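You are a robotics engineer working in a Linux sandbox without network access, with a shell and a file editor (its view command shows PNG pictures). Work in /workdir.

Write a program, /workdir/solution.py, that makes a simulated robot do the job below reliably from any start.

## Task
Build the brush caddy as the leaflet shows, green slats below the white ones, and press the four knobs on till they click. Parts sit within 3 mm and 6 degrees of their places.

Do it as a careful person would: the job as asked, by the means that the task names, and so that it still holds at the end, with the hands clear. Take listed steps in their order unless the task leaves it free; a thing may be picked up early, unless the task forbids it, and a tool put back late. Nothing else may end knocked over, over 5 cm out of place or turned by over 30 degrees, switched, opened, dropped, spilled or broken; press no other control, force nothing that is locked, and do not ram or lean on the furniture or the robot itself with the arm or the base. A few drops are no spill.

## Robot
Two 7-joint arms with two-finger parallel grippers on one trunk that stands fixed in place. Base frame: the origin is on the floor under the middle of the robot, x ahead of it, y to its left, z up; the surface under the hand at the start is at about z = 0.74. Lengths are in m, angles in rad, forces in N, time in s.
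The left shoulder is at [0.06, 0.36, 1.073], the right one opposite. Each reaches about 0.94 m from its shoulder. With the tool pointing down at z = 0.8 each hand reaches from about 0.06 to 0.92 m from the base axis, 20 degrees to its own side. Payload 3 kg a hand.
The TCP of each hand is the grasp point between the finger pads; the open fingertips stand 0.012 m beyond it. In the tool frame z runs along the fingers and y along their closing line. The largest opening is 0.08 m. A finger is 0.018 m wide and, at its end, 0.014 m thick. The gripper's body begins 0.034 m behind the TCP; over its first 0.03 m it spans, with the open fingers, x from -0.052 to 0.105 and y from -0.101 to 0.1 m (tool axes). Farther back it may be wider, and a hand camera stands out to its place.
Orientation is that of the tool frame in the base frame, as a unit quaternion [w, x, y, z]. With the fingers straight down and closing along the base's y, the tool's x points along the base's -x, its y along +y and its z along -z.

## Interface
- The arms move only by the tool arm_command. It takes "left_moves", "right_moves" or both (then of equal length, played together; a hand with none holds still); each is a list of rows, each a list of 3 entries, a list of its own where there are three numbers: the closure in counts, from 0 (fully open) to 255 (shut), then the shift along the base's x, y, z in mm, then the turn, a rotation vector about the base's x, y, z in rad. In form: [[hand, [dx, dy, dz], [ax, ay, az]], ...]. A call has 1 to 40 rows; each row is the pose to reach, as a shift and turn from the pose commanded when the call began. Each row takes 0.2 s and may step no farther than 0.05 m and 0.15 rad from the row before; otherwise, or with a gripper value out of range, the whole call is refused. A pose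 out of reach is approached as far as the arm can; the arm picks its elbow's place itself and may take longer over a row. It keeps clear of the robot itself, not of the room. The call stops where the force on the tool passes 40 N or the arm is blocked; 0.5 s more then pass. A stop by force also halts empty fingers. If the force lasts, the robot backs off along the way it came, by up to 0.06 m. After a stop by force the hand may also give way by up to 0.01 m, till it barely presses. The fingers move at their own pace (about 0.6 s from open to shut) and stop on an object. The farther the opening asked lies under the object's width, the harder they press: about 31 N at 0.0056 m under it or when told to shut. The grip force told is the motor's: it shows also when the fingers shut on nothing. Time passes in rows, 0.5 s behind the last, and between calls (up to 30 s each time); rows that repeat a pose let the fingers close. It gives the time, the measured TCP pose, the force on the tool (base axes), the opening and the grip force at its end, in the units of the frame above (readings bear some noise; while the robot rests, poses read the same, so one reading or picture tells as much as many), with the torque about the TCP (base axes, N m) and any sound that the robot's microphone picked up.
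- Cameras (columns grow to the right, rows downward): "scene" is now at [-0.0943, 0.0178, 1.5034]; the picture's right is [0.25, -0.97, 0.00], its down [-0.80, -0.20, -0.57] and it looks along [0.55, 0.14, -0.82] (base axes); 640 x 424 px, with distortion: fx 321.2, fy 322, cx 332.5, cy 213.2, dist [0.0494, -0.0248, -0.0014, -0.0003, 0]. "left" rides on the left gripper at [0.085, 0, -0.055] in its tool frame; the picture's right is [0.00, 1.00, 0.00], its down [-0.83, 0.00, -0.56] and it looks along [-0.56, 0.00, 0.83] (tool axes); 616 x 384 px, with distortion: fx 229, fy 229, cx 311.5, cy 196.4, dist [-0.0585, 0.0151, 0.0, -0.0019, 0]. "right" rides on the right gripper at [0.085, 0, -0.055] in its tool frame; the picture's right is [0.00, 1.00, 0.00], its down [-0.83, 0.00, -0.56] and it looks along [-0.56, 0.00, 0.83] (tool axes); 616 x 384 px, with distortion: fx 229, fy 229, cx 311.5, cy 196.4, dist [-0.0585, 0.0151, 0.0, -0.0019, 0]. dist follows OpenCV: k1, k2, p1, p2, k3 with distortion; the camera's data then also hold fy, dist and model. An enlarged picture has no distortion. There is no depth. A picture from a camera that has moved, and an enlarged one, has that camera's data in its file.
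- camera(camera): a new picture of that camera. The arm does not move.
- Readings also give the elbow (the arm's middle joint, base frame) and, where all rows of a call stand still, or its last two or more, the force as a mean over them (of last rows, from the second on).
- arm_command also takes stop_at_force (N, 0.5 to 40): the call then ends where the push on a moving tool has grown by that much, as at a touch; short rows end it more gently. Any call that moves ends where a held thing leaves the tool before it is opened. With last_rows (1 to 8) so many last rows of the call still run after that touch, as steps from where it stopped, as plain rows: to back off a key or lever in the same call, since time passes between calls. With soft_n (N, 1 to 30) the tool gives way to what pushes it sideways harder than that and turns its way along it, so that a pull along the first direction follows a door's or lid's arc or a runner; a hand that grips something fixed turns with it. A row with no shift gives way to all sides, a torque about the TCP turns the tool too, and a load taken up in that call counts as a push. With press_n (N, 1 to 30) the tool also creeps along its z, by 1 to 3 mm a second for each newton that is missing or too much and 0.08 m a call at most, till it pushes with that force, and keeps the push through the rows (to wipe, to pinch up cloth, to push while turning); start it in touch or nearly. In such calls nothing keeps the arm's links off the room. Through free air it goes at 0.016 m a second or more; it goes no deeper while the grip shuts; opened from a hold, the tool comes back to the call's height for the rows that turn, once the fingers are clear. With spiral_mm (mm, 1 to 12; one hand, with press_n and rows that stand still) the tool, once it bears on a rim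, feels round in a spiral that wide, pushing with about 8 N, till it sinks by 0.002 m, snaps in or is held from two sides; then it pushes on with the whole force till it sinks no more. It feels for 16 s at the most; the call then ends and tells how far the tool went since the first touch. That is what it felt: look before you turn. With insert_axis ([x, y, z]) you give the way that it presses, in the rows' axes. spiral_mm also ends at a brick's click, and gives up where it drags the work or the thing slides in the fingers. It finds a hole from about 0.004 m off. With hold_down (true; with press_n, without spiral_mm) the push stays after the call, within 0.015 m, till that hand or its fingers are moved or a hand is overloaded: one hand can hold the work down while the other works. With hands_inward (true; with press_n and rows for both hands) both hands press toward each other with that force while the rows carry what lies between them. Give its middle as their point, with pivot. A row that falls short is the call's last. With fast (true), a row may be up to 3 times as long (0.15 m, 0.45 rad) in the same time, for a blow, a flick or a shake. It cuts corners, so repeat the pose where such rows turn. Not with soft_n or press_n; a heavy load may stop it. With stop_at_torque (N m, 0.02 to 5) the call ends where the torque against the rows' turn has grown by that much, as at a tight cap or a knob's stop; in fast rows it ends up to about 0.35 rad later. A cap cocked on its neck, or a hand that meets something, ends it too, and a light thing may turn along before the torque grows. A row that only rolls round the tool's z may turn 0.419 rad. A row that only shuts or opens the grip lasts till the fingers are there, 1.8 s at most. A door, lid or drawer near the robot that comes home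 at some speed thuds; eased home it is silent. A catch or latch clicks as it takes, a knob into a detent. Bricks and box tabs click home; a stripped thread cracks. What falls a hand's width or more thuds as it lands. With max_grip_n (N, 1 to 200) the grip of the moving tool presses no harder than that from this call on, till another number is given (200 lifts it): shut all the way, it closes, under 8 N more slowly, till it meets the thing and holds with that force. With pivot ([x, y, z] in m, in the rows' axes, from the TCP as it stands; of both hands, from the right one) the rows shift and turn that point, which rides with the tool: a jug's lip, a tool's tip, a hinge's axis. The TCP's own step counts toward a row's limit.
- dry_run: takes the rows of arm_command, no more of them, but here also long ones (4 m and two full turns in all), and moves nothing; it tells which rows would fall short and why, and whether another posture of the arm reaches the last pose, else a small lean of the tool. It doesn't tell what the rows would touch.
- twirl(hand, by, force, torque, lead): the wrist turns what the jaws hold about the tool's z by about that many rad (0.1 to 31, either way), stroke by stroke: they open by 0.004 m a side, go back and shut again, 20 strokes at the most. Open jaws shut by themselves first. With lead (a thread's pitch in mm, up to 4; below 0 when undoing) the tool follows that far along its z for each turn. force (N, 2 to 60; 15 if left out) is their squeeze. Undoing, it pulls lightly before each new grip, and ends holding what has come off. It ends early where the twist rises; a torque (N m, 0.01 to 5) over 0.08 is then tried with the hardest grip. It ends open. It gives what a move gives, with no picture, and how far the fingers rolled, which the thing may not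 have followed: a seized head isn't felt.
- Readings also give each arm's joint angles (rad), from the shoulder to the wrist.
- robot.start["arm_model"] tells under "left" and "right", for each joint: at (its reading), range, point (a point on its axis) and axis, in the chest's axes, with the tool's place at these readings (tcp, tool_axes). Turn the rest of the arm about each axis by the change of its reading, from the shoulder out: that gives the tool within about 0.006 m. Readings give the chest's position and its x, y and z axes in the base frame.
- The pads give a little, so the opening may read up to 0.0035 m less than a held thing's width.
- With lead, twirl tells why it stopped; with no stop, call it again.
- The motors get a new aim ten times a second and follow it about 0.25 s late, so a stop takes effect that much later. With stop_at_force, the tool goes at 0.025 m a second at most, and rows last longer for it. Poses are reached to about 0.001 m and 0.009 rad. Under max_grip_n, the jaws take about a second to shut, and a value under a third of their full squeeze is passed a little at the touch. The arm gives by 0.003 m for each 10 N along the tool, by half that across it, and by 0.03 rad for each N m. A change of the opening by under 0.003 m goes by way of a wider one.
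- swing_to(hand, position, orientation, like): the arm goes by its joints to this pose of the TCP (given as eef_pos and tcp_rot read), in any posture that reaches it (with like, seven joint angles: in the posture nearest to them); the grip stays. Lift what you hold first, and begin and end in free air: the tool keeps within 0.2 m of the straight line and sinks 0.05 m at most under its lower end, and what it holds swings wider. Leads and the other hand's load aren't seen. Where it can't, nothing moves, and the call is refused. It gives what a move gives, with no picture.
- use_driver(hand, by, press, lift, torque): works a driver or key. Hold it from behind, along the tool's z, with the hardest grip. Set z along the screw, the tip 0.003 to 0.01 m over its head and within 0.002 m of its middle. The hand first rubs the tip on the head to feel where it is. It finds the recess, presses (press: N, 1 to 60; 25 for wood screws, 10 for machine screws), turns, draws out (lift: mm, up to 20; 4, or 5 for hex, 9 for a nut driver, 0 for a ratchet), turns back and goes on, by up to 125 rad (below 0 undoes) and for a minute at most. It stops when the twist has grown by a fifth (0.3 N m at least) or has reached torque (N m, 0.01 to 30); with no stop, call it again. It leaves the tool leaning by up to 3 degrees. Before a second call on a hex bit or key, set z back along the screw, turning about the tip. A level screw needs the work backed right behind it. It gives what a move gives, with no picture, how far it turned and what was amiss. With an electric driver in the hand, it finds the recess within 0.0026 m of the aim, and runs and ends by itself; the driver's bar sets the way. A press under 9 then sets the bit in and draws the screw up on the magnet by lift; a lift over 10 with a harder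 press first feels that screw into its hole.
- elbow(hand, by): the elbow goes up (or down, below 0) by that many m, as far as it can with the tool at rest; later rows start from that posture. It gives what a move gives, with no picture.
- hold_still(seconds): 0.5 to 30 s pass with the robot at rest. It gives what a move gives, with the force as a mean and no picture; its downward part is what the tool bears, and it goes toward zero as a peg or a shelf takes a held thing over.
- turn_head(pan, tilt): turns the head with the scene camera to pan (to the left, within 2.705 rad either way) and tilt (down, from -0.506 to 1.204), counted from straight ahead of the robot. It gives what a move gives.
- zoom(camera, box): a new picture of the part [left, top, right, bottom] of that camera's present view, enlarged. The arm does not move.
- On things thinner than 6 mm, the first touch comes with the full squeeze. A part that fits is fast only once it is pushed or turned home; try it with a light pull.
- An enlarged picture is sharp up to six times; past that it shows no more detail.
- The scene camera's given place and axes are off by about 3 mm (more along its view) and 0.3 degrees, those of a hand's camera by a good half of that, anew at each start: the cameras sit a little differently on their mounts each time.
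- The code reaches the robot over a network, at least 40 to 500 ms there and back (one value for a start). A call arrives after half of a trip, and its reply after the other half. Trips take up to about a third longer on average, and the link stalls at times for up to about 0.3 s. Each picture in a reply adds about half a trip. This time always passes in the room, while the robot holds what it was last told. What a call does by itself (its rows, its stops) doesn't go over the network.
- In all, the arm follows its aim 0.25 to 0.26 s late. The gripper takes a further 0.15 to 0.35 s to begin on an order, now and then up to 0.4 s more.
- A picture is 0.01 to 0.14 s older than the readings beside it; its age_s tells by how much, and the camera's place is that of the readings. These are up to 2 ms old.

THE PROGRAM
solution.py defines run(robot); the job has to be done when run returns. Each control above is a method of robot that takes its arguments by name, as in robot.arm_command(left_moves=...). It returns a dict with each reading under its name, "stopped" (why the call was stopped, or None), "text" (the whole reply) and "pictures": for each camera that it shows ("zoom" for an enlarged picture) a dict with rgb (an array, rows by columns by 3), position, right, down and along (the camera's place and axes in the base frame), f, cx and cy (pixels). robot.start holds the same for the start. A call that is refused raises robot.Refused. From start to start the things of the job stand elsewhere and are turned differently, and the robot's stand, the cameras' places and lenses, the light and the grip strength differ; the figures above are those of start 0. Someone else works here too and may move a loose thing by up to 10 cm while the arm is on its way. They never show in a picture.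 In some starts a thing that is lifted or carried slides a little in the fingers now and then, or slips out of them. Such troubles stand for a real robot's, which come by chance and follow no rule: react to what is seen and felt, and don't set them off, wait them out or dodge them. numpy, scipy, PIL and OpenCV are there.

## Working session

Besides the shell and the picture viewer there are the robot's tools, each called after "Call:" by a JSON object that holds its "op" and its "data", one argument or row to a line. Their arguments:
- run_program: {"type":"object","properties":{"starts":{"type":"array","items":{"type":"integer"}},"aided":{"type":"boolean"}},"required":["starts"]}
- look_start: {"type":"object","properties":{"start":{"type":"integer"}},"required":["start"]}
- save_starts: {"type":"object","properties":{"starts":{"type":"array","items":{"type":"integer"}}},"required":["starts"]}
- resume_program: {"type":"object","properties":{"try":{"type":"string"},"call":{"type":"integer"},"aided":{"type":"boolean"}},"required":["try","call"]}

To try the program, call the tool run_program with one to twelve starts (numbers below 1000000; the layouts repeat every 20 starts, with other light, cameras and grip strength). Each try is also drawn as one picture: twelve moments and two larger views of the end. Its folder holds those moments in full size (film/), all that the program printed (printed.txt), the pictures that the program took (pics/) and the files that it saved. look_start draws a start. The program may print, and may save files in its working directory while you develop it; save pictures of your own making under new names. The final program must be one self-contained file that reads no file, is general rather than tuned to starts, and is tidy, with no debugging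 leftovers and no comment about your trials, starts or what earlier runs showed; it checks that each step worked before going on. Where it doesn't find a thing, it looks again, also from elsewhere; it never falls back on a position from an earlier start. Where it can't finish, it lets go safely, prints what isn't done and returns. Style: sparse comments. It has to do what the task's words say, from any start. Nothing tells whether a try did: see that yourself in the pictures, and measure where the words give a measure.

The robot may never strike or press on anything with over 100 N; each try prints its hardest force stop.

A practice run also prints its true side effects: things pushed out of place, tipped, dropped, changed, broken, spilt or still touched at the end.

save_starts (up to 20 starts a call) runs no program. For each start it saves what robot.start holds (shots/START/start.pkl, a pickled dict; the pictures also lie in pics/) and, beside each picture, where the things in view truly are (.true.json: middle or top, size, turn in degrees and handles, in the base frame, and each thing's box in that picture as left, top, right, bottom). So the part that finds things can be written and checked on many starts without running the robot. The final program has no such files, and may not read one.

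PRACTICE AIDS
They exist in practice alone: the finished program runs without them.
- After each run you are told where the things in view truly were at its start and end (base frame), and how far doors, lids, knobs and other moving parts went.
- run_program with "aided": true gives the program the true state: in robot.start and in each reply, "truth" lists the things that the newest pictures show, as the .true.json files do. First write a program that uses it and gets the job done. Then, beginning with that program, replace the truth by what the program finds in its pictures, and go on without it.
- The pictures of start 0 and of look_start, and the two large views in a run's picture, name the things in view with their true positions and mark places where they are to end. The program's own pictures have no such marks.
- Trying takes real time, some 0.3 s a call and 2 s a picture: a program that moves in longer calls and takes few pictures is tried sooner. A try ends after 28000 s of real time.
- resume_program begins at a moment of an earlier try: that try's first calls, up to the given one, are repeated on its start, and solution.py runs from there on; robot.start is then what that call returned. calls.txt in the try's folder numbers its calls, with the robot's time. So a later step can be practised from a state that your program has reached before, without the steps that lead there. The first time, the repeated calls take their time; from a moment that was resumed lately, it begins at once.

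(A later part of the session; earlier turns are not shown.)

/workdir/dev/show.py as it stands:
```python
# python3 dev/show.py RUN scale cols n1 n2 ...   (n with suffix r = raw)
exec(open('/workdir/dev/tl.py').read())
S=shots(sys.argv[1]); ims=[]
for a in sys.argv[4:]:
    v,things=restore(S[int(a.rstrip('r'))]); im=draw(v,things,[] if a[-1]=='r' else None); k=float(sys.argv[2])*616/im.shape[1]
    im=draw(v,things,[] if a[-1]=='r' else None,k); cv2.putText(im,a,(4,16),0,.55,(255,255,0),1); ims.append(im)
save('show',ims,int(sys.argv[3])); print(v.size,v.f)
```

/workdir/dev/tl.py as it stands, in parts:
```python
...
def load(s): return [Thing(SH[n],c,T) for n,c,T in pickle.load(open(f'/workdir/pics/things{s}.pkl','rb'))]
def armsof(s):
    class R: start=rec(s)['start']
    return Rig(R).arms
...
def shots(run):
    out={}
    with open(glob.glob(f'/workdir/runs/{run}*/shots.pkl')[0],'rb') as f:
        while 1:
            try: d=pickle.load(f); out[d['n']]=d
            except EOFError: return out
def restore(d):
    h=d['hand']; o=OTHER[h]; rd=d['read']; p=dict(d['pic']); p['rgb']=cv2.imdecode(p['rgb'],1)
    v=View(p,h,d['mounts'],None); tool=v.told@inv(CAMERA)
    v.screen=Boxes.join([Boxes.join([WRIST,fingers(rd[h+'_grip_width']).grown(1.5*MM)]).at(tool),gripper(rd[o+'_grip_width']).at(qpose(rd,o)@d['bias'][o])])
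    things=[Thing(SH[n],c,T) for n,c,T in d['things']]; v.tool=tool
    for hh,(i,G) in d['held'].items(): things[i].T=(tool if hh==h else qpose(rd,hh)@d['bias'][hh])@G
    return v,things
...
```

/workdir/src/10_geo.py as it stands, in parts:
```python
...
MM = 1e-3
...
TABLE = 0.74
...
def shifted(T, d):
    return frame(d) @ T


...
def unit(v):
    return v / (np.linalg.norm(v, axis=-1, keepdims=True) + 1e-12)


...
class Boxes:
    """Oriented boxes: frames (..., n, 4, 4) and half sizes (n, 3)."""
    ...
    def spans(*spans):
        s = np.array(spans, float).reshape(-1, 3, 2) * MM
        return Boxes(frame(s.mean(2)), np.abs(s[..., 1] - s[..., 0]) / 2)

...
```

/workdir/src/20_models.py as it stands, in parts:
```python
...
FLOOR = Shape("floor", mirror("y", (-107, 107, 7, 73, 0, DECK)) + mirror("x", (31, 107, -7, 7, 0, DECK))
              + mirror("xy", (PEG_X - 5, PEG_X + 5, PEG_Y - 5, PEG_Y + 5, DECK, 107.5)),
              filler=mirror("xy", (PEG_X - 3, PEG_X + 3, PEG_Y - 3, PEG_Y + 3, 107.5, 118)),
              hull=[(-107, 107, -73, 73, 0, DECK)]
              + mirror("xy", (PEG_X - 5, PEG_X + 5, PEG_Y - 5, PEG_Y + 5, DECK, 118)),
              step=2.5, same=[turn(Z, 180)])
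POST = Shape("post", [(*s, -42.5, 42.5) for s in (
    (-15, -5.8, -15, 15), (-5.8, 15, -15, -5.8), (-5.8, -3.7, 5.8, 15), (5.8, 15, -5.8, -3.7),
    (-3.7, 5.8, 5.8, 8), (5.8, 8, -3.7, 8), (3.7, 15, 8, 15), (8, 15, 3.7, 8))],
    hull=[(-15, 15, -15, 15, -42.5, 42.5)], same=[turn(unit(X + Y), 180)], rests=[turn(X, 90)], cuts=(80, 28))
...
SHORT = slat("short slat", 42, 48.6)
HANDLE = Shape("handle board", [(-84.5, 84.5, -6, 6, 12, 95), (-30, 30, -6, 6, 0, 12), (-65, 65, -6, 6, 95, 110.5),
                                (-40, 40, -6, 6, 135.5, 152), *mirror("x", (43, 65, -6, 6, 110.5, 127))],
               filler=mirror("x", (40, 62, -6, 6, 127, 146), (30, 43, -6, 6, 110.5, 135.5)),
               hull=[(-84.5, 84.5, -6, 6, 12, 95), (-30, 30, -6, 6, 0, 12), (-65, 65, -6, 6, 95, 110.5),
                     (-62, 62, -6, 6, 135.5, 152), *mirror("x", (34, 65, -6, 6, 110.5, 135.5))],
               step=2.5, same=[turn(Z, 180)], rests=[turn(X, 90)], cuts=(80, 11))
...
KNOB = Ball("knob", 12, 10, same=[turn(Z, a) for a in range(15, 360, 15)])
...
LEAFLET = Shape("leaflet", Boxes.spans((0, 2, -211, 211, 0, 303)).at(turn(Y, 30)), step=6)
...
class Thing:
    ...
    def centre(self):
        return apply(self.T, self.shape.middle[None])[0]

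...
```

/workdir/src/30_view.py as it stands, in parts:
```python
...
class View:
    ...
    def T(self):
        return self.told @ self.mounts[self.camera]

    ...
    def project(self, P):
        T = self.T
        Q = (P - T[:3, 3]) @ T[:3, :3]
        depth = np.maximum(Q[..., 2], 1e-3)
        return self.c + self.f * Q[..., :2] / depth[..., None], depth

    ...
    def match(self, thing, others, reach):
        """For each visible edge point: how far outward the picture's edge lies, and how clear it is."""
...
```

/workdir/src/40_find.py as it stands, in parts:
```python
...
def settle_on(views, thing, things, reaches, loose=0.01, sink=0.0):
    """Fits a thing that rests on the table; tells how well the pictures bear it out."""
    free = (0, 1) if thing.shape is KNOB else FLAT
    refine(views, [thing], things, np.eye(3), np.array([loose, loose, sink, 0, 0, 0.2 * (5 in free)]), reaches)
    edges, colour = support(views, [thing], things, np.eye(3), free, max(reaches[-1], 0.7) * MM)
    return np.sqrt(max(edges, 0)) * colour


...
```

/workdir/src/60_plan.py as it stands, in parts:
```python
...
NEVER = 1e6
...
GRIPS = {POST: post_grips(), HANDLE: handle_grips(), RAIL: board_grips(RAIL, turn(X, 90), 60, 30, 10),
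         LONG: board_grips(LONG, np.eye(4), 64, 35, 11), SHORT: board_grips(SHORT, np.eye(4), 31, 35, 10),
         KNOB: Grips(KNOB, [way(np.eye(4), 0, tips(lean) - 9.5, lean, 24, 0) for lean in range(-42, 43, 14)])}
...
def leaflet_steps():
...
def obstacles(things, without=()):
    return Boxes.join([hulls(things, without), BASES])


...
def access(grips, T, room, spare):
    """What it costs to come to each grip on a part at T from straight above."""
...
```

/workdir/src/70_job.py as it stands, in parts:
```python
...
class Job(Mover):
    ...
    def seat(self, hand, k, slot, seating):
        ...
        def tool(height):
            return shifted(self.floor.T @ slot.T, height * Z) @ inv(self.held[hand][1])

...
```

View /workdir/start0/pics/000_scene.png

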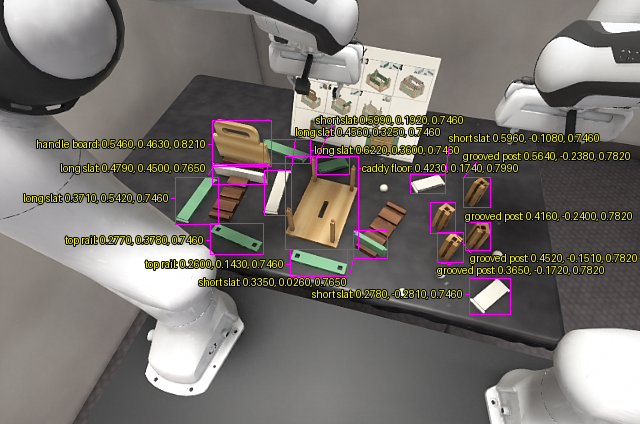

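View /workdir/pics/maps.png

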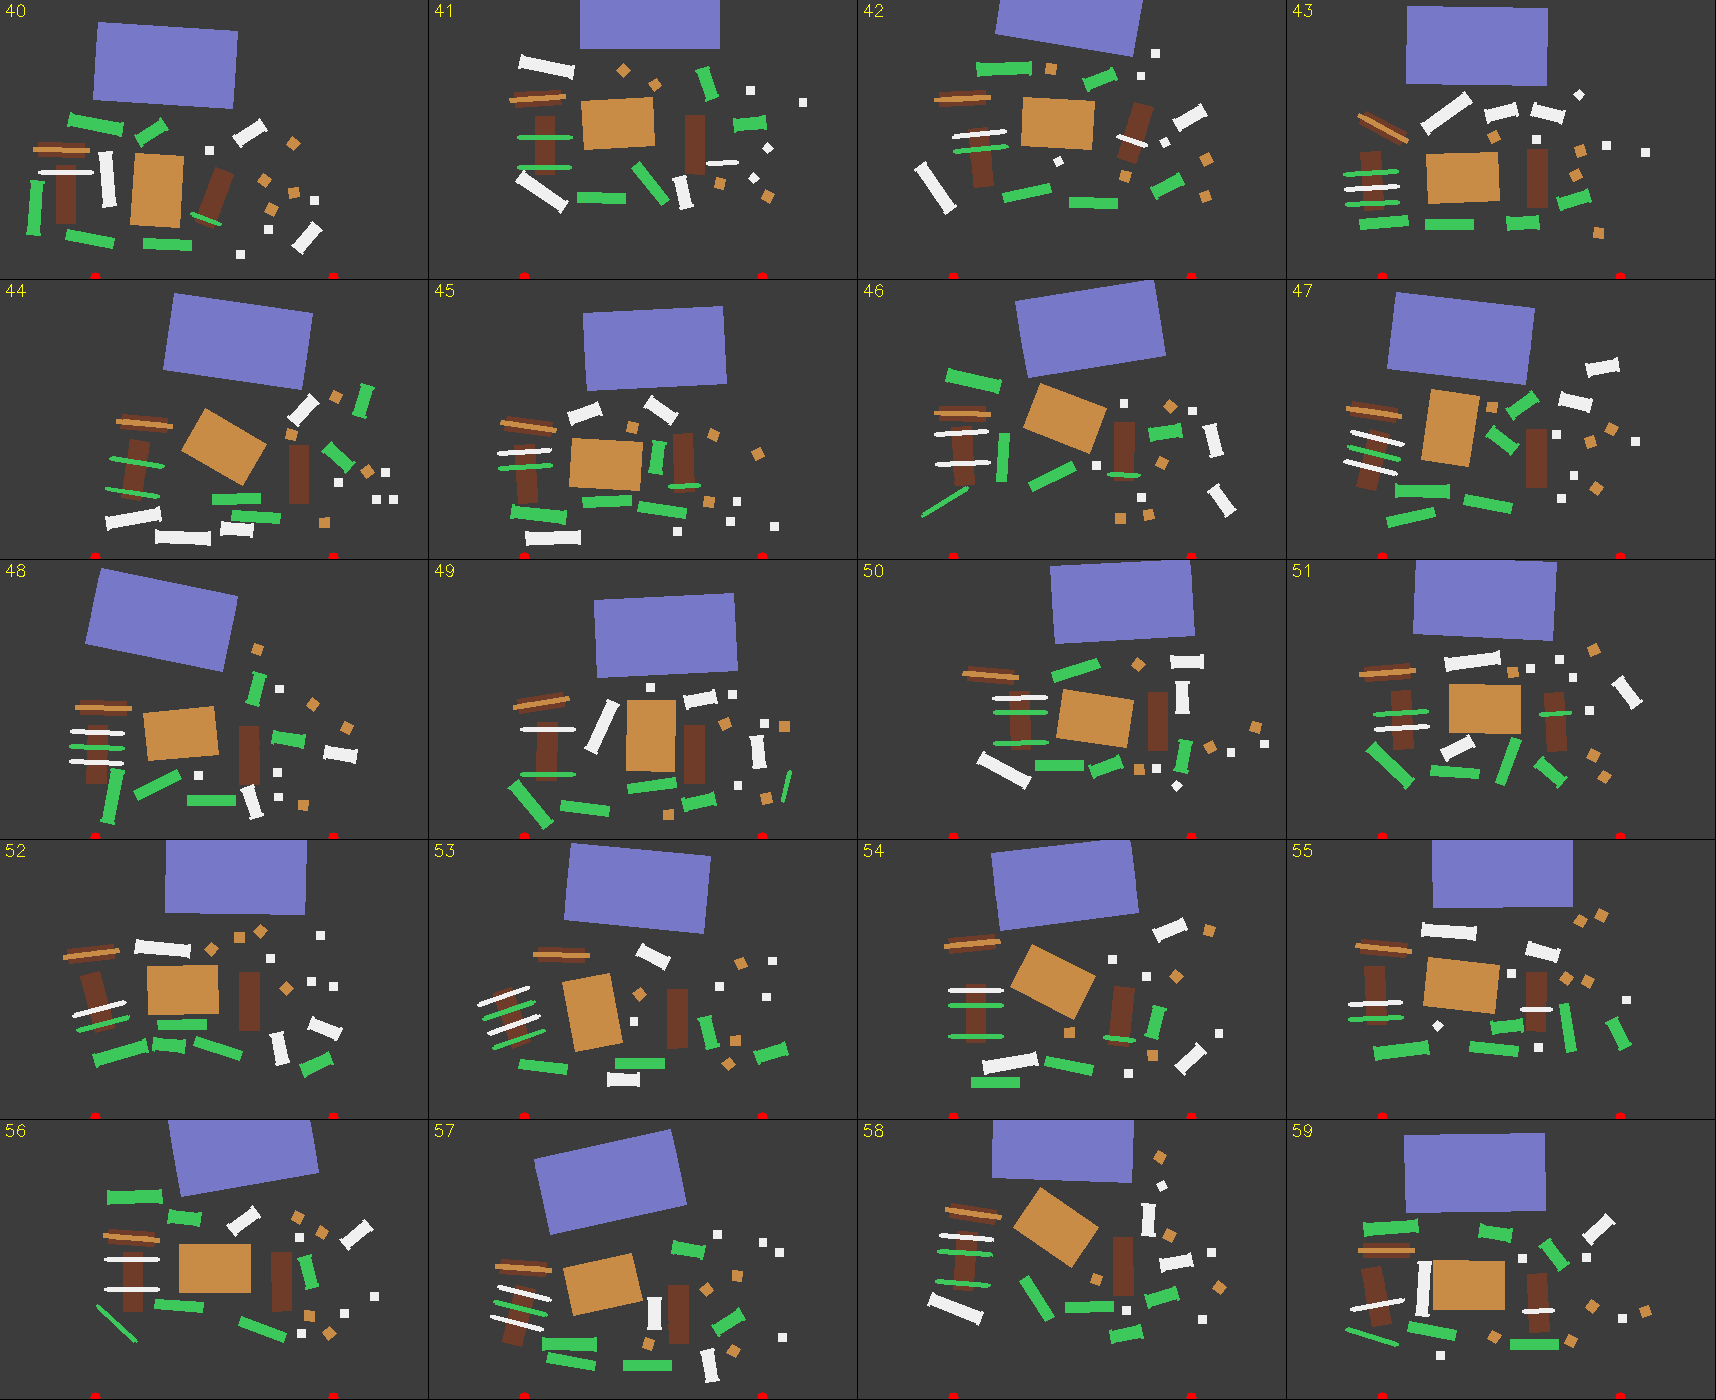

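```bash
cd /workdir && cat dev/t12.py dev/t13.py dev/e12.py; cat runs/014_start74/log.txt | head -90; ls runs/014_start74 runs/014_start74/film
```

```text
exec(open('/workdir/dev/tl.py').read())
if len(sys.argv)<3: print({s.name:len(g.T) for s,g in GRIPS.items()})
def desc(shape,k):
    g=GRIPS[shape]; T=g.T[g.kind[k]]; return f"w{g.width[k]*1000:.0f}x{T[0,3]*1000:.0f}l{np.degrees(np.arcsin(-T[0,2])):.0f}"
for s in map(int,sys.argv[1:]):
    arms=armsof(s); things=load(s)
    floor=[t for t in things if t.shape is FLOOR][0]; placed=[]; t0=time.time(); out=[]
    for step in leaflet_steps():
        while any(not sl.thing for sl in step):
            sl=next(x for x in step if not x.thing); opts=[]
            seat=Seating(arms,sl,floor,things)
            parts=[t for t in things if t not in placed and (t.shape,t.colour)==(sl.shape,sl.colour)]
            st={t:pick_costs(arms,t,things) for t in parts}
            for depth in (1,2):
                opts=[(*relay(arms,t.shape,h,st[t][h],seat.ends,[x for x in things if x is not t],depth),t) for t in parts for h in HANDS]
                c,ch,t=min(opts,key=lambda o:o[0])
                if c<NEVER/2: break
            if c>NEVER/2: out.append(f"FAIL {t} {t.centre().round(2)} pick{[min(99,round(st[t][h].min())) for h in HANDS]} place{[min(99,round(seat.ends[h].min())) for h in HANDS]}")
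            elif len(ch)>2 or c>17 or (len(ch)==1 and c>9) or len(sys.argv)<3: out.append(f"{t} {c:.1f} "+'>'.join(h[0]+desc(t.shape,k) for h,k in ch)+f" s{seat.short[seat.grip_like(*ch[-1])]*1000:.0f}")
            sl.thing=t; t.T=floor.T@sl.T; placed.append(t)
    print(s,round(time.time()-t0),'s', ' | '.join(out),flush=True)
exec(open('/workdir/dev/t9.py').read().split("if __name__")[0])
SH={s.name:s for s in (FLOOR,POST,LONG,SHORT,HANDLE,RAIL,KNOB,RACK,HOLDER,LEAFLET)}
def load(s): return [Thing(SH[n],c,T) for n,c,T in pickle.load(open(f'/workdir/pics/things{s}.pkl','rb'))]
def topmap(things,label,S=330):
    im=np.full((int(.85*S),int(1.3*S),3),60,np.uint8)
    px=lambda P:np.column_stack([(0.65-P[:,1])*S,(1.0-P[:,0])*S]).astype(np.int32)
    col=dict(green=(60,200,90),white=(240,240,240),wood=(200,140,70),card=(120,120,200))
    for t in sorted(things,key=lambda t:t.shape not in (LEAFLET,RACK,HOLDER,FLOOR)):
        for b in t.hull().corners():
            c=col[t.colour]
            if t.shape in(RACK,HOLDER): c=(110,60,40)
            cv2.fillConvexPoly(im,cv2.convexHull(px(b)),c)
    for y in(.36,-.36): cv2.circle(im,tuple(map(int,px(np.array([[.16,y]]))[0])),5,(255,0,0),-1)
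    cv2.putText(im,label,(4,16),0,.55,(255,255,0),1); im[:,-1]=0; im[-1]=0
    return im
if __name__=='__main__':
    save('maps',[topmap(load(s),str(s)) for s in range(40,60)],4)
def run(robot):
    job=Job(robot); rig=job.rig
    job.prepare()
    def tooling(thing,top):
        x=thing.T[:3,0]; yaw=np.arctan2(x[1],x[0])+np.pi/2; yaw=(yaw+np.pi/2)%np.pi-np.pi/2
        return frame([*thing.centre()[:2],TABLE+top+0.012],orient(np.zeros(3),yaw))
    def drag(hand,thing,top,opening,push,moves):
        job.park(OTHER[hand]); rig.closure[hand]=counts(opening)
        job.travel(hand,job.clear_of(hand,tooling(thing,top),0.045))
        job.spot(job.picture(hand,around([thing],.01)),thing)
        job.ease(hand,shifted(tooling(thing,top),Z*.004)); ok=job.ease(hand,shifted(tooling(thing,top),-Z*.003),pace=1.5*MM,guard=3)
        note('touch',ok,(rig.pose(hand)[2,3]-TABLE-top)/MM,rig.force(hand))
        G=inv(rig.pose(hand))@thing.T
        for d,a in moves:
            T=rig.pose(hand); goal=frame(T[:3,3]+thing.T[:3,0]*d[0]+np.cross(Z,thing.T[:3,0])*d[1],rot(Z*a*DEG)@T[:3,:3])
            st=rig.follow({hand:line(T,goal,5*MM,.05)},press_n=push)
            f=rig.force(hand); want=rig.pose(hand)@G; want[2,3]=thing.T[2,3]; old=thing.T; thing.T=want
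            note('DRAG',thing,push,d,a,st,f,delta(goal,rig.pose(hand)))
            v=job.picture(hand,around([thing],.02)); fit=settle_on([v],thing,job.things,(8,5,3,1.5,.8),.02)
            note('   followed',fit,delta(want,thing.T)); G=inv(rig.pose(hand))@thing.T
        job.back_off(hand,0.04)
    try:
        flat=lambda t: abs(t.T[2,2])<.5
        near=lambda ts,p: min(ts,key=lambda t:np.linalg.norm(t.centre()[:2]-p))
        s=near([t for t in job.things if t.shape is SHORT and flat(t)],(.73,-.29))
        drag('right',s,.012,.03,4,[((.03,0),0),((-.03,0),0),((0,.02),0),((0,-.02),30)])
        drag('right',s,.012,.03,10,[((.03,0),0),((-.03,0),-30)])
        s=near([t for t in job.things if t.shape is LONG and not flat(t)],(.41,.29))
        drag('left',s,.0424,.0,3,[((.015,0),0),((-.015,0),0)])
        slot=job.steps[-1][0]; slot.T=shifted(slot.T,-0*Z)
        job.fill(slot)
    except Trouble as e: note('TROUBLE',e)
   18.4 c18 p8 found 24 0.62
   41.4 c20 p8   travel left 15 [0.59 0.07 1.06] off 1.77 0.17 dq 0.10
   45.8 c23 p9   travel left 13 [0.5  0.11 1.04] off 1.95 0.14 dq 0.03
   50.2 c26 p10   travel left 13 [0.58 0.09 1.06] off 0.54 0.21 dq 0.09
   54.5 c29 p11   travel left 12 [0.56 0.06 1.06] off 0.81 0.30 dq 0.11
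   62.0 c33 p12   travel left 26 [0.28 0.56 1.12] off 0.99 0.45 dq 0.32
   67.3 c35 p12   travel right 17 [0.59 0.05 1.06] off 1.26 0.17 dq 0.39
   71.7 c38 p13   travel right 13 [0.5  0.01 1.04] off 1.94 0.19 dq 0.54
   76.2 c41 p14   travel right 13 [0.58 0.03 1.06] off 2.04 0.44 dq 0.64
   80.4 c44 p15   travel right 12 [0.56 0.06 1.06] off 1.83 0.50 dq 0.77
   88.0 c48 p16   travel right 26 [ 0.28 -0.56  1.12] off 1.26 0.45 dq 0.06
   88.0 c48 p16 calibrated [True, True, True, True, True, True, True, True] d[-1.   0.9 -3.6] r[ 0.1  0.1 -0. ] d[0.5 1.4 1. ] r[ 0.1  0.  -0. ]
   88.0 c48 p16 PLAN post [ 0.73 -0.41  0.78] 0.44 [('right', np.int64(2))]
   95.3 c50 p16   travel right 18 [ 0.73 -0.41  0.86] off 0.81 0.28 dq 0.31
   95.3 c51 p17   spot post [(np.float64(0.77), np.float64(0.83)), (np.float64(0.9), np.float64(0.92)), (np.float64(0.99), np.float64(0.96)), (np.float64(0.87), np.float64(0.88))] d[ 1.1 -0.  -0. ] r[   0.     0.  -179.1]
   95.3 c51 p17 PLAN post [ 0.73 -0.41  0.78] 0.44 [('right', np.int64(7))]
  100.5 c53 p17   travel right 14 [ 0.73 -0.41  0.86] off 1.46 0.44 dq 0.03
  100.5 c54 p18   spot post [(np.float64(0.95), np.float64(0.93)), (np.float64(0.83), np.float64(0.9)), (np.float64(0.62), np.float64(0.8)), (np.float64(0.71), np.float64(0.83))] d[0.3 0.5 0. ] r[ 0.  -0.   0.2]
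  105.5 c58 p19   spot post [(np.float64(0.89), np.float64(0.93)), (np.float64(0.8), np.float64(0.9)), (np.float64(0.59), np.float64(0.83)), (np.float64(0.66), np.float64(0.83))] d[0.3 0.4 0. ] r[-0.  -0.  -0.2]
  106.9 c59 p19   closed 29.40 [ 0.1  0.2 -0.5] d[ 0.1 -0.1 -0.5] r[-0.   0.5 -0.6]
  117.3 c63 p19   travel right 30 [ 0.58 -0.05  0.96] off 1.84 0.45 dq 0.60
  117.3 c64 p20   held d[-0.1 -0.7  0.4] r[-0.4  0.2 -0. ] [0.87 0.98]
  117.3 c64 p20   caddy d[0.3 0.2 0. ] r[-0. -0. -0.] [0.67 0.99]
  120.7 c68 p21   held d[-0.   0.1 -0. ] r[ 0.   0.1 -0. ] [0.87 0.97]
  120.7 c68 p21   caddy d[0.3 0.4 0. ] r[-0.  -0.  -0.1] [0.52 0.99]
  122.4 c70 p21   aimed d[ 0.  -0.3 -0.4] r[ 0.3 -0.3  0.2]
  132.2 c72 p21   down 2.20 of 3.00 [-0.1 -0.5 -0.2]
  137.8 c76 p22   caddy d[-0.9 -0.4  0. ] r[ 0.  -0.   0.1] [0.77 1.  ]
  137.8 c76 p22   seated d[-0.1 -0.4  0.1] r[-0.   0.   0.3] [0.85 0.99]
  137.8 c76 p22 PLAN post [ 0.59 -0.31  0.78] 0.72 [('right', np.int64(2))]
  143.5 c78 p22   travel right 18 [ 0.59 -0.31  0.86] off 1.07 0.42 dq 0.19
  143.5 c79 p23   spot post [(np.float64(0.83), np.float64(0.87)), (np.float64(0.62), np.float64(0.82)), (np.float64(0.71), np.float64(0.84)), (np.float64(0.92), np.float64(0.92))] d[0.9 0.4 0. ] r[  0.    0.  -90.5]
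  143.5 c79 p23 PLAN post [ 0.59 -0.31  0.78] 0.71 [('right', np.int64(2))]
  148.6 c81 p23   travel right 15 [ 0.59 -0.31  0.86] off 1.01 0.37 dq 0.06
  148.6 c82 p24   spot post [(np.float64(0.94), np.float64(0.93)), (np.float64(0.69), np.float64(0.84)), (np.float64(0.63), np.float64(0.82)), (np.float64(0.85), np.float64(0.9))] d[ 0.7 -0.1  0. ] r[-0.  -0.   0.2]
  153.7 c86 p25   spot post [(np.float64(0.92), np.float64(0.92)), (np.float64(0.68), np.float64(0.83)), (np.float64(0.59), np.float64(0.83)), (np.float64(0.84), np.float64(0.87))] d[0.  0.1 0. ] r[-0.  -0.   0.1]
  155.0 c87 p25   closed 29.90 [-0.5  1.   0.2] d[ 0.3  0.2 -0.4] r[-0.1 -0.1  0.1]
  166.1 c91 p25   travel right 34 [0.67 0.11 0.96] off 1.88 0.33 dq 0.47
  166.1 c92 p26   held d[-0.3 -0.  -0.2] r[-0.1  0.   0. ] [0.63 0.98]
  166.1 c92 p26   caddy d[-0.3 -0.2  0. ] r[-0.   0.  -0.1] [0.6  0.99]
  169.5 c96 p27   held d[-0.1 -0.   0.1] r[-0.  -0.3  0. ] [0.68 0.98]
  169.5 c96 p27   caddy d[0.2 0.1 0. ] r[0. 0. 0.] [0.55 0.99]
  171.2 c98 p27   aimed d[-0.5 -0.6  0. ] r[0.2 0.1 0. ]
  181.0 c100 p27   down 2.18 of 3.00 [ 1.6 -0.2 -0.1]
  186.4 c104 p28   caddy d[-0.2  0.1  0. ] r[-0.   0.  -0.3] [0.82 0.99]
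  186.4 c104 p28   seated d[-0.3 -0.   0.5] r[-0.1  0.1  0.1] [0.82 0.99]
  186.4 c104 p28 PLAN post [0.42 0.01 0.78] 1.38 [('right', np.int64(17))]
  190.3 c106 p28   travel right 9 [0.42 0.01 0.86] off 1.55 0.23 dq 0.73
  190.3 c107 p29   spot post [(np.float64(0.67), np.float64(0.82)), (np.float64(0.6), np.float64(0.81)), (np.float64(0.82), np.float64(0.88)), (np.float64(0.92), np.float64(0.91))] d[-1.3 -0.4  0. ] r[  0.   -0.  -90.3]
  190.3 c107 p29 PLAN post [0.42 0.01 0.78] 1.23 [('left', np.int64(1))]
  199.6 c110 p29   travel right 32 [ 0.28 -0.56  1.12] off 1.94 0.47 dq 0.33
  208.2 c113 p29   travel left 32 [0.42 0.01 0.86] off 0.60 0.39 dq 0.03
  208.2 c114 p30   spot post [(np.float64(0.9), np.float64(0.85)), (np.float64(0.69), np.float64(0.78)), (np.float64(0.65), np.float64(0.77)), (np.float64(0.82), np.float64(0.84))] d[-2.8 -0.  -0. ] r[ 0.  -0.   0.5]
  213.3 c118 p31   spot post [(np.float64(0.82), np.float64(0.76)), (np.float64(0.49), np.float64(0.65)), (np.float64(0.47), np.float64(0.68)), (np.float64(0.73), np.float64(0.78))] d[ 0.6 -0.  -0. ] r[ 0.  -0.   0.5]
  214.7 c119 p31   closed 29.80 [ 0.8  0.5 -0.1] d[ 0.5 -0.  -0. ] r[-0.3  0.1  0.4]
  221.5 c122 p31   travel left 16 [0.56 0.17 0.96] off 0.30 0.27 dq 0.20
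  221.5 c123 p32   held d[ 0.4 -1.  -0.2] r[-0.  -0.5  0.1] [0.77 0.99]
  221.5 c123 p32   caddy d[ 1.3 -1.2  0. ] r[-0.  -0.   0.3] [0.82 0.99]
  225.0 c127 p33   held d[ 0.1 -0.1 -0.2] r[-0.1  0.2  0. ] [0.79 0.99]
  225.0 c127 p33   caddy d[0.2 0.4 0. ] r[-0. -0. -0.] [0.81 0.99]
  226.7 c129 p33   aimed d[ 0.2 -0.1  0.1] r[ 0.2 -0.1 -0.4]
  236.5 c131 p33   down 3.17 of 3.00 [-0.4 -0.1  0.1]
  241.9 c135 p34   caddy d[0.4 0.4 0. ] r[-0.   0.  -0.2] [0.84 1.  ]
  241.9 c135 p34   seated d[-0.3 -0.2 -0.9] r[0.1 0.1 0.3] [0.71 0.99]
  241.9 c135 p34 PLAN post [ 0.35 -0.24  0.78] 1.53 [('left', np.int64(2))]
  246.7 c137 p34   travel left 14 [ 0.35 -0.24  0.86] off 2.36 0.26 dq 0.05
  246.7 c138 p35   spot post [(np.float64(0.86), np.float64(0.9)), (np.float64(0.63), np.float64(0.81)), (np.float64(0.72), np.float64(0.84)), (np.float64(0.95), np.float64(0.93))] d[-0.3  0.5 -0. ] r[  0.    0.  -88.5]
  246.7 c138 p35 PLAN post [ 0.35 -0.24  0.78] 1.53 [('left', np.int64(2))]
  251.7 c140 p35   travel left 15 [ 0.35 -0.24  0.86] off 2.13 0.43 dq 0.21
  251.7 c141 p36   spot post [(np.float64(0.94), np.float64(0.91)), (np.float64(0.69), np.float64(0.83)), (np.float64(0.63), np.float64(0.82)), (np.float64(0.84), np.float64(0.88))] d[-1.6 -0.5 -0. ] r[ 0.  -0.  -0.2]
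  256.5 c145 p37   spot post [(np.float64(0.87), np.float64(0.84)), (np.float64(0.64), np.float64(0.77)), (np.float64(0.59), np.float64(0.75)), (np.float64(0.81), np.float64(0.83))] d[0.4 0.  0. ] r[ 0.  -0.   0.1]
  257.7 c146 p37   closed 29.80 [ 0.4 -0.3  1.1] d[ 0.4 -0.8 -0.2] r[-0.  -0.   0.1]
  266.9 c149 p37   travel left 28 [0.48 0.01 0.96] off 1.57 0.31 dq 0.11
  266.9 c150 p38   held d[ 0.3 -1.1 -0.2] r[0.1 0.1 0.1] [0.88 0.99]
  266.9 c150 p38   caddy d[-1.8  0.4  0. ] r[-0. -0. -0.] [0.79 1.  ]
  270.4 c154 p39   held d[ 0.1 -0.1 -0.1] r[-0.  -0.1 -0. ] [0.86 0.99]
  270.4 c154 p39   caddy d[0.1 0.2 0. ] r[-0.  -0.  -0.1] [0.81 1.  ]
  272.1 c156 p39   aimed d[0.7 0.2 0.3] r[ 0.1 -0.3 -0.2]
  281.9 c158 p39   down 3.13 of 3.00 [ 0.8  0.1 -0.7]
  287.1 c162 p40   caddy d[-0.   0.2  0. ] r[-0.  -0.  -0.2] [0.86 1.  ]
  287.1 c162 p40   seated d[ 0.1 -0.   0.1] r[ 0.  -0.1 -0.5] [0.83 0.99]
  287.1 c162 p40 PLAN green long slat [0.5  0.29 0.77] 2.31 [('left', np.int64(40))]
  292.6 c164 p40   travel left 15 [0.5  0.3  0.82] off 0.81 0.58 dq 0.23
  292.6 c165 p41   spot green long slat [(np.float64(0.94), np.float64(0.89))] d[-1.2  0.1  0. ] r[ 0.  -0.  -0.1]
  297.5 c169 p42   spot green long slat [(np.float64(0.99), np.float64(0.96))] d[-0.4  0.  -0. ] r[ 0. -0. -0.]
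  298.8 c170 p42   closed 11.40 [ 0.3 -0.4  0.9] d[-0.6 -0.1 -0.2] r[-0.1 -0.1  0.1]
  308.1 c173 p42   travel left 28 [0.62 0.02 0.91] off 1.41 0.30 dq 0.23
  308.1 c174 p43   held d[-0.7 -0.8  1. ] r[ 0.1 -0.6  0.1] [0.07 0.98]
  308.1 c174 p43   caddy d[ 0.5 -1.8 -0. ] r[0. 0. 0.] [0.86 1.  ]
  312.6 c178 p44   held d[-0.1 -0.2 -0.5] r[ 0.   0.1 -0.1] [0.06 0.98]
runs/014_start74:
calls.txt
film
film.png
log.txt
pics
printed.txt
replies.txt
shots.pkl
solution.py

runs/014_start74/film:
00_0s.png
01_18s.png
02_60s.png
03_79s.png
04_106s.png
05_131s.png
06_180s.png
07_217s.png
08_281s.png
09_334s.png
10_413s.png
11_466s.png
```

```bash
cd /workdir && python3 dev/t12.py 53 | tr '|' '\n'; python3 dev/show.py 016_start74 1.2 2 28r 29r 30 31r; tail -22 runs/016_start74/log.txt | cut -c1-260
```

```text
{'post': 120, 'handle board': 76, 'top rail': 808, 'long slat': 764, 'short slat': 448, 'knob': 168}
53 10 s post 0.5 rw30x0l-0 s3 
 post 0.5 rw30x0l-0 s3 
 post 2.0 lw30x0l-0 s3 
 post 2.1 rw30x0l0 s3 
 green long slat 2.3 lw12x-11l20 s3 
 green long slat 3.4 lw12x-11l20 s3 
 green short slat 17.0 lw35x31l20>rw12x-21l-0 s24 
 FAIL green short slat [ 0.42 -0.2   0.75] pick[1, 1] place[99, 99] 
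 white long slat 1.5 lw12x0l10 s0 
 white long slat 1.9 lw12x0l20 s0 
 white short slat 9.0 lw35x31l20>rw12x-21l-0 s0 
 FAIL white short slat [0.27 0.06 0.75] pick[99, 99] place[4, 4] 
 handle board 0.0 lw12x0l-0 s0 
 top rail 1.5 lw30x30l10 s0 
 top rail 3.4 rw30x-40l-0 s3 
 knob 2.7 rw24x0l-0 s0 
 knob 2.7 rw24x0l14 s0 
 knob 3.6 rw24x0l14 s0 
 knob 5.1 rw24x0l-14 s0
[616 385] 216.1
  188.3 c110 p31    > arm_command {'soft_n': 30, 'stop_at_force': 4} stopped in row 6 (right hand): the force on the tool changed by as much as was asked; the commanded pose now lies on the row's line, as far along as the tool got | None [[0.0, 0.5, -1.3]]
  190.2 c110 p31   down 1.19 of 0.00 [ 0.   0.5 -1.3]
  192.8 c111 p31   press 10 -0.22 [-1.7 -2.4 10.9] s: [0.4, 0.478, 0.143, 1.993, -0.101, 0.67, -0.487]
right_elbow: [0.2532, -0.2645, 1.316]
right joints allow a turn about the tool's z of: [3.142, -3.665]
chest position: [-0.0003, -0.0001, 1.0731]
chest axes: [[1.0, 0.0, 0.0003], [0.0, 1.0, 0.0], [-0.0003, 0.0, 1.0]]
head pan, tilt: [-0.038, 0.899]
  195.4 c112 p31   press 20 -3.53 [-5.  -2.7 20.3] : [0.4, 0.487, 0.143, 1.991, -0.103, 0.66, -0.487]
right_elbow: [0.2573, -0.2635, 1.3133]
right joints allow a turn about the tool's z of: [3.142, -3.665]
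chest position: [-0.0005, -0.0001, 1.0731]
chest axes: [[1.0, 0.0, 0.0005], [0.0, 1.0, 0.0], [-0.0005, 0.0, 1.0]]
head pan, tilt: [-0.038, 0.899]
  198.0 c113 p31   press 30 -3.64 [-6.3 -3.7 29.4] : [0.4, 0.489, 0.143, 1.991, -0.105, 0.653, -0.487]
right_elbow: [0.2573, -0.2635, 1.3133]
right joints allow a turn about the tool's z of: [3.142, -3.665]
chest position: [-0.0005, 0.0001, 1.0731]
chest axes: [[1.0, 0.0, 0.0007], [0.0, 1.0, 0.0], [-0.0007, 0.0, 1.0]]
head pan, tilt: [-0.038, 0.899]
  203.7 c117 p32   caddy d[ 2.4 -1.3  0. ] r[-0.  -0.   0.7] [0.83 1.  ]
  203.7 c117 p32   seated d[-0.1 -0.2 -0.2] r[-0.  0. -0.] [0.59 0.8 ]
```

View /workdir/pics/show.png

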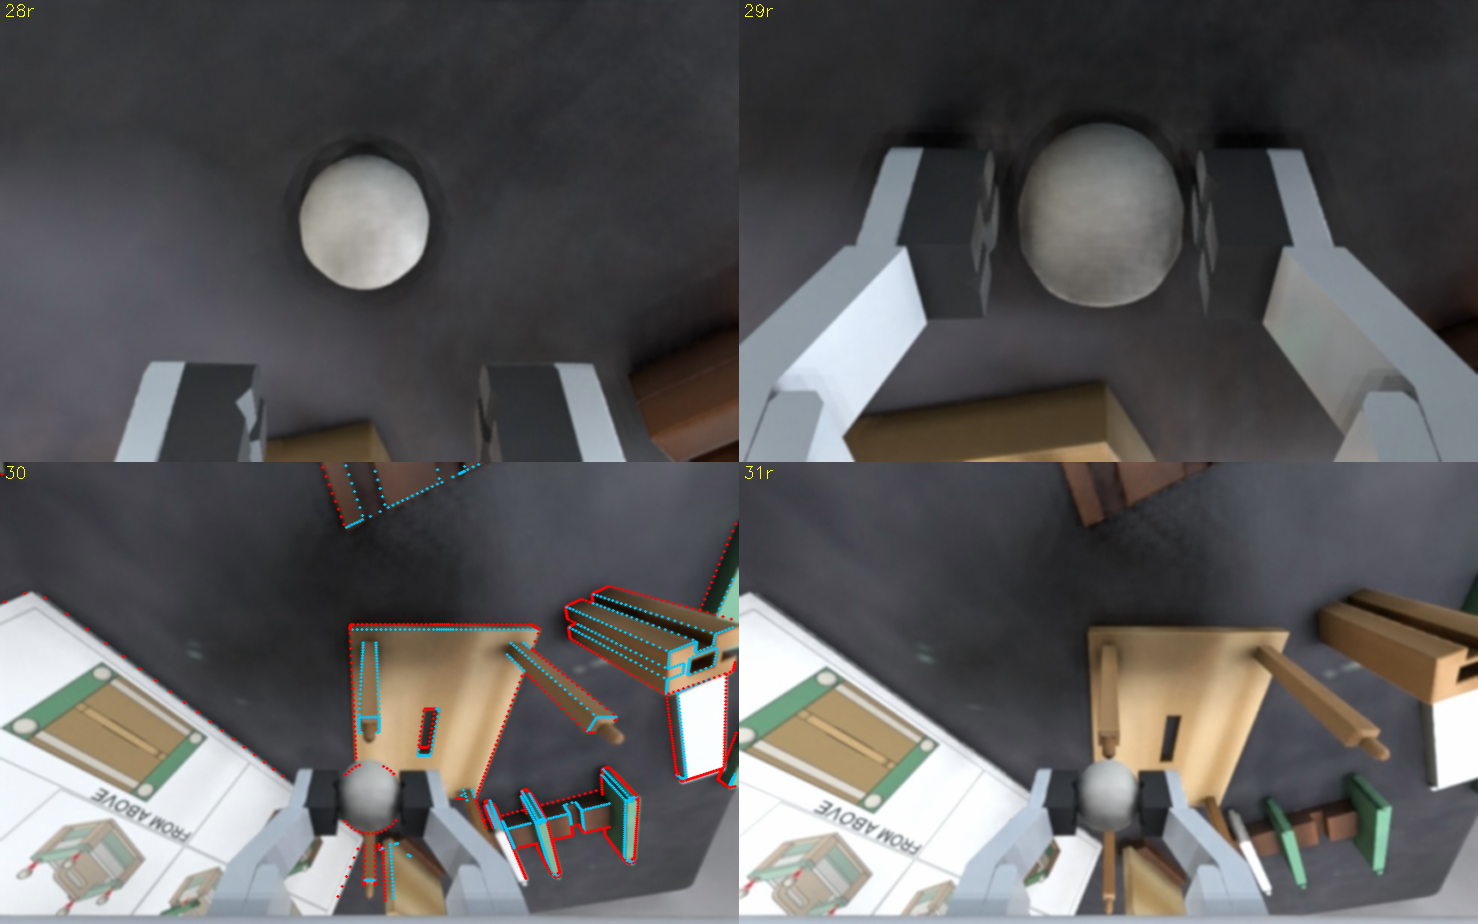

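```bash
cd /workdir && grep -n "^#" runs/016_start74/replies.txt | tail -14; awk '/^#111 /,/^#112 /' runs/016_start74/replies.txt | cut -c1-250; grep -il "sound\|click\|heard" runs/*/replies.txt runs/*/calls.txt runs/*/printed.txt; grep -ih "sound\|click\|heard\|thud" runs/*/replies.txt runs/*/calls.txt | sort | uniq -c | cut -c1-200| head; cat runs/016_start74/printed.txt | head -20; tail -12 runs/016_start74/calls.txt | cut -c1-220
```

```text
1727:#104 hold_still {'seconds': 0.5}
1750:#105 zoom {'camera': 'right', 'box': [0, 0, 616, 384]}
1752:#106 arm_command {'right_moves': 3, 'soft_n': 30, 'stop_at_force': 6}
1774:#107 hold_still {'seconds': 0.5}
1797:#108 zoom {'camera': 'right', 'box': [0, 0, 616, 384]}
1799:#109 arm_command {'right_moves': 2, 'soft_n': 30, 'stop_at_force': 6}
1821:#110 arm_command {'right_moves': 6, 'soft_n': 30, 'stop_at_force': 4}
1845:#111 arm_command {'right_moves': 10, 'press_n': 10, 'insert_axis': [0, 0, -1]}
1869:#112 arm_command {'right_moves': 10, 'press_n': 20, 'insert_axis': [0, 0, -1]}
1893:#113 arm_command {'right_moves': 10, 'press_n': 30, 'insert_axis': [0, 0, -1]}
1917:#114 arm_command {'right_moves': 1}
1941:#115 arm_command {'right_moves': 10, 'soft_n': 30, 'stop_at_force': 12}
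1963:#116 hold_still {'seconds': 0.5}
1986:#117 zoom {'camera': 'right', 'box': [0, 0, 616, 384]}
#111 arm_command {'right_moves': 10, 'press_n': 10, 'insert_axis': [0, 0, -1]}
clock: 192.8
left_eef_pos: [0.2767, 0.5603, 1.1195]
left_tcp_rot: [0.0, 0.001, 1.0, 0.001]
left_wrist_force: [0.3, -0.5, -1.1]
left_mean force: [0.01, 0.13, -0.08]
left_torque: [0.02, -0.01, 0.01]
left_grip_width: 0.0
left_gripper_force: 21.5
left_joint angles: [-0.478, -0.878, -0.213, 2.677, -0.169, 1.335, -0.576]
left_elbow: [-0.1174, 0.2892, 1.3368]
right_eef_pos: [0.5839, -0.0459, 0.8616]
right_tcp_rot: [0.003, -0.52, 0.854, 0.001]
right_wrist_force: [-1.7, -2.4, 10.9]
right_mean force: [-1.79, -2.17, 9.18]
right_torque: [-0.03, -0.01, 0.02]
right_grip_width: 0.0225
right_gripper_force: 27.2
right_joint angles: [0.4, 0.478, 0.143, 1.993, -0.101, 0.67, -0.487]
right_elbow: [0.2532, -0.2645, 1.316]
right joints allow a turn about the tool's z of: [3.142, -3.665]
chest position: [-0.0003, -0.0001, 1.0731]
chest axes: [[1.0, 0.0, 0.0003], [0.0, 1.0, 0.0], [-0.0003, 0.0, 1.0]]
head pan, tilt: [-0.038, 0.899]
#112 arm_command {'right_moves': 10, 'press_n': 20, 'insert_axis': [0, 0, -1]}
runs/014_start78/replies.txt
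runs/016_start74/replies.txt
      1 heard: snap
      1 heard: thud
106 186.0 s arm_command
107 187.1 s hold_still
108 187.2 s zoom
109 188.3 s arm_command
110 190.2 s arm_command
111 192.8 s arm_command
112 195.4 s arm_command
113 198.0 s arm_command
114 200.1 s arm_command
115 202.6 s arm_command
116 203.7 s hold_still
117 203.8 s zoom
```

```bash
cd /workdir && cat runs/014_start78/log.txt | cut -c1-330 | tail -12; ls pics | tr '\n' ' '
```

```text
  138.6 c76 p22   seated d[-0.1 -0.5  0.1] r[-0.3 -0.   0. ] [0.82 0.99]
  138.6 c76 p22 PLAN post [ 0.52 -0.07  0.78] 0.46 [('left', np.int64(17))]
  147.9 c78 p22   travel right 27 [ 0.28 -0.56  1.12] off 3.13 0.30 dq 0.40
  154.0 c80 p22   travel left 22 [ 0.52 -0.07  0.86] off 5.47 0.36 dq 0.34
  154.0 c81 p23   spot post [(np.float64(0.85), np.float64(0.89)), (np.float64(0.93), np.float64(0.93)), (np.float64(0.8), np.float64(0.86)), (np.float64(0.73), np.float64(0.84))] d[ 0.7  1.8 -0. ] r[ 0.   0.  90.5]
  154.0 c81 p23 PLAN post [ 0.52 -0.07  0.78] 0.46 [('left', np.int64(12))]
  154.0 c82 p24   spot post [(np.float64(0.91), np.float64(0.94)), (np.float64(0.77), np.float64(0.86)), (np.float64(0.68), np.float64(0.83)), (np.float64(0.84), np.float64(0.91))] d[ 0.  0. -0.] r[0.  0.  0.2]
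  160.9 c86 p25   spot post [(np.float64(0.91), np.float64(0.79)), (np.float64(0.81), np.float64(0.69)), (np.float64(0.77), np.float64(0.84)), (np.float64(0.87), np.float64(0.8))] d[ 0.   0.1 -0. ] r[ 0.   0.  -0.4]
  162.3 c87 p25   closed 30.00 [-1.4 -0.3  1.6] d[-0.5  0.3 -0.2] r[ 0.   0.2 -0.4]
  164.2 c89 p25    > arm_command {} stopped in row 17 (left hand): the held thing left the tool; the commanded pose is now the measured one | None [[-0.4, -1.0, 0.8]]
  169.4 c90 p25   travel left 17 [0.78 0.09 0.96] off 11.51 2.71 dq 0.08
  169.4 c90 p25 TROUBLE the left hand did not get through (stopped in row 17 (left hand): the held thing left the tool; the commanded pose is now the measured one)
a.png arm_side.png fing_open.png fing_shut.png fing_side.png g-90.png g0.png g180.png g90.png gfront.png m49.png maps.png ov0.png ov12.png ov16.png ov4.png ov8.png show.png things20.pkl things21.pkl things22.pkl things23.pkl things40.pkl things41.pkl things42.pkl things43.pkl things44.pkl things45.pkl things46.pkl things47.pkl things48.pkl things49.pkl things50.pkl things51.pkl things52.pkl things53.pkl things54.pkl things55.pkl things56.pkl things57.pkl things58.pkl things59.pkl 
```

```bash
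cd /workdir && awk '/^#/{h=$0} /^heard/{print FILENAME, h, $0}' runs/*/replies.txt; awk '/^#112 /,/^#113 /' runs/016_start74/replies.txt | grep -i "heard\|right_eef\|right_grip_w\|right_wrist"; cat > /tmp/a.py <<'E'
exec(open('/workdir/dev/tl.py').read())
s=53; arms=armsof(s); things=load(s); floor=[t for t in things if t.shape is FLOOR][0]
st=leaflet_steps()
ps=[t for t in things if t.shape is POST]
for sl,t in zip(st[0],ps): t.T=floor.T@sl.T
for sl in st[1][2:]:
    g=GRIPS[SHORT]; room=obstacles(things)
    print((floor.T@sl.T)[:3,3])
    for sh in (19,24,30,36,42):
        c=access(g,shifted(floor.T@sl.T,sh*MM*Z),room,3*MM); print(sh,(c<NEVER/2).sum(),end='; ')
    print()
print([(str(t),t.centre()) for t in things if t.shape in (HANDLE,LEAFLET)])
E
python3 /tmp/a.py
```

```text
runs/014_start78/replies.txt #89 arm_command {'left_moves': 17} heard: thud
runs/016_start74/replies.txt #110 arm_command {'right_moves': 6, 'soft_n': 30, 'stop_at_force': 4} heard: snap
right_eef_pos: [0.5847, -0.0451, 0.8583]
right_wrist_force: [-5.0, -2.7, 20.3]
right_grip_width: 0.0224
[0.39 0.14 0.77]
19 10; 24 14; 30 18; 36 32; 42 48; 
[0.57 0.17 0.77]
19 0; 24 0; 30 0; 36 0; 42 0; 
[('leaflet', array([0.82, 0.02, 0.88])), ('handle board', array([0.65, 0.25, 0.82]))]
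```

```bash
cd /workdir
cat > /tmp/a.py <<'E'
exec(open('/workdir/dev/tl.py').read())
from scipy.optimize import least_squares
S=shots('016_start74')
def rays(n,wh=None):
    v,things=restore(S[n]); 
    ks=[t for t in things if t.shape is KNOB]; k=min(ks,key=lambda t:np.linalg.norm(t.centre()-v.tool[:3,3]))
    if n in (28,29): settle_on([v],k,things,(4,2,1),.005)
    m=v.match(k,Boxes.spans(),1.2*MM); uv,_=v.project(m['P'])
    P=m['P']+m['pull']*m['miss'][:,None]; ok=m['clear']>.1
    e=v.T[:3,3]; return e,unit(P-e)[ok],k,v
for grp in ((28,29),(30,),(31,),(32,)):
    R=[rays(n) for n in grp]; c0=R[-1][2].T[:3,3]
    def res(x):
        c=c0+x[:3]*MM
        r=np.concatenate([np.linalg.norm(np.cross(c-e,d),axis=1)/MM-x[3] for e,d,_,_ in R])
        return r if len(grp)>1 else np.r_[r,x[:3]*3]
    s=least_squares(res,[0,0,0,12],loss='soft_l1',f_scale=.2); print(grp,s.x,(c0[2]-TABLE)/MM,np.abs(res(s.x)).mean(),[len(r[1]) for r in R])
    if len(grp)>1:
        for e,d,_,_ in R: print(np.linalg.norm(np.cross(c0+s.x[:3]*MM-e,d),axis=1)/MM)
E
python3 /tmp/a.py;  python3 dev/show.py 016_start74 2 1 32r
```

```text
(28, 29) [-0.78  0.72 -0.85 12.26] 10.000003678301228 0.18206401428377236 [48, 44]
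[12.08 11.95 11.93 12.09 12.26 12.31 12.27 12.14 12.13 12.25 12.36 12.37 12.37 12.37 12.38 12.38 12.32 12.22 12.16 12.23 12.33 12.31 12.18 12.04 12.   12.08 12.1  12.04 12.05 12.2  12.34 12.43 12.46
 12.37 12.51 12.55 11.53 11.43 11.58 12.47 12.4  12.38 12.36 12.3  12.19 12.03 12.01 12.1 ]
[12.09 12.17 12.04 12.06 12.3  12.4  12.28 12.31 12.52 12.62 12.51 12.37 12.24 12.18 12.19 12.21 12.33 12.46 12.57 12.46 12.26 12.27 12.34 12.2  11.92 11.88 12.05 11.94 11.9  12.09 12.29 12.31 12.41
 12.64 12.81 12.87 12.84 12.75 12.46 12.32 12.29 12.28 12.15 12.03]
(30,) [ 0.01 -0.16 -0.57 12.25] 148.18714848084068 0.4534210540184418 [16]
(31,) [ 0.12 -0.04  0.   12.16] 136.51806445948188 0.3238639972994021 [23]
(32,) [ 0.66  0.02  0.05 12.37] 119.0044961298361 1.1662755995219245 [27]
[616 385] 216.1
```

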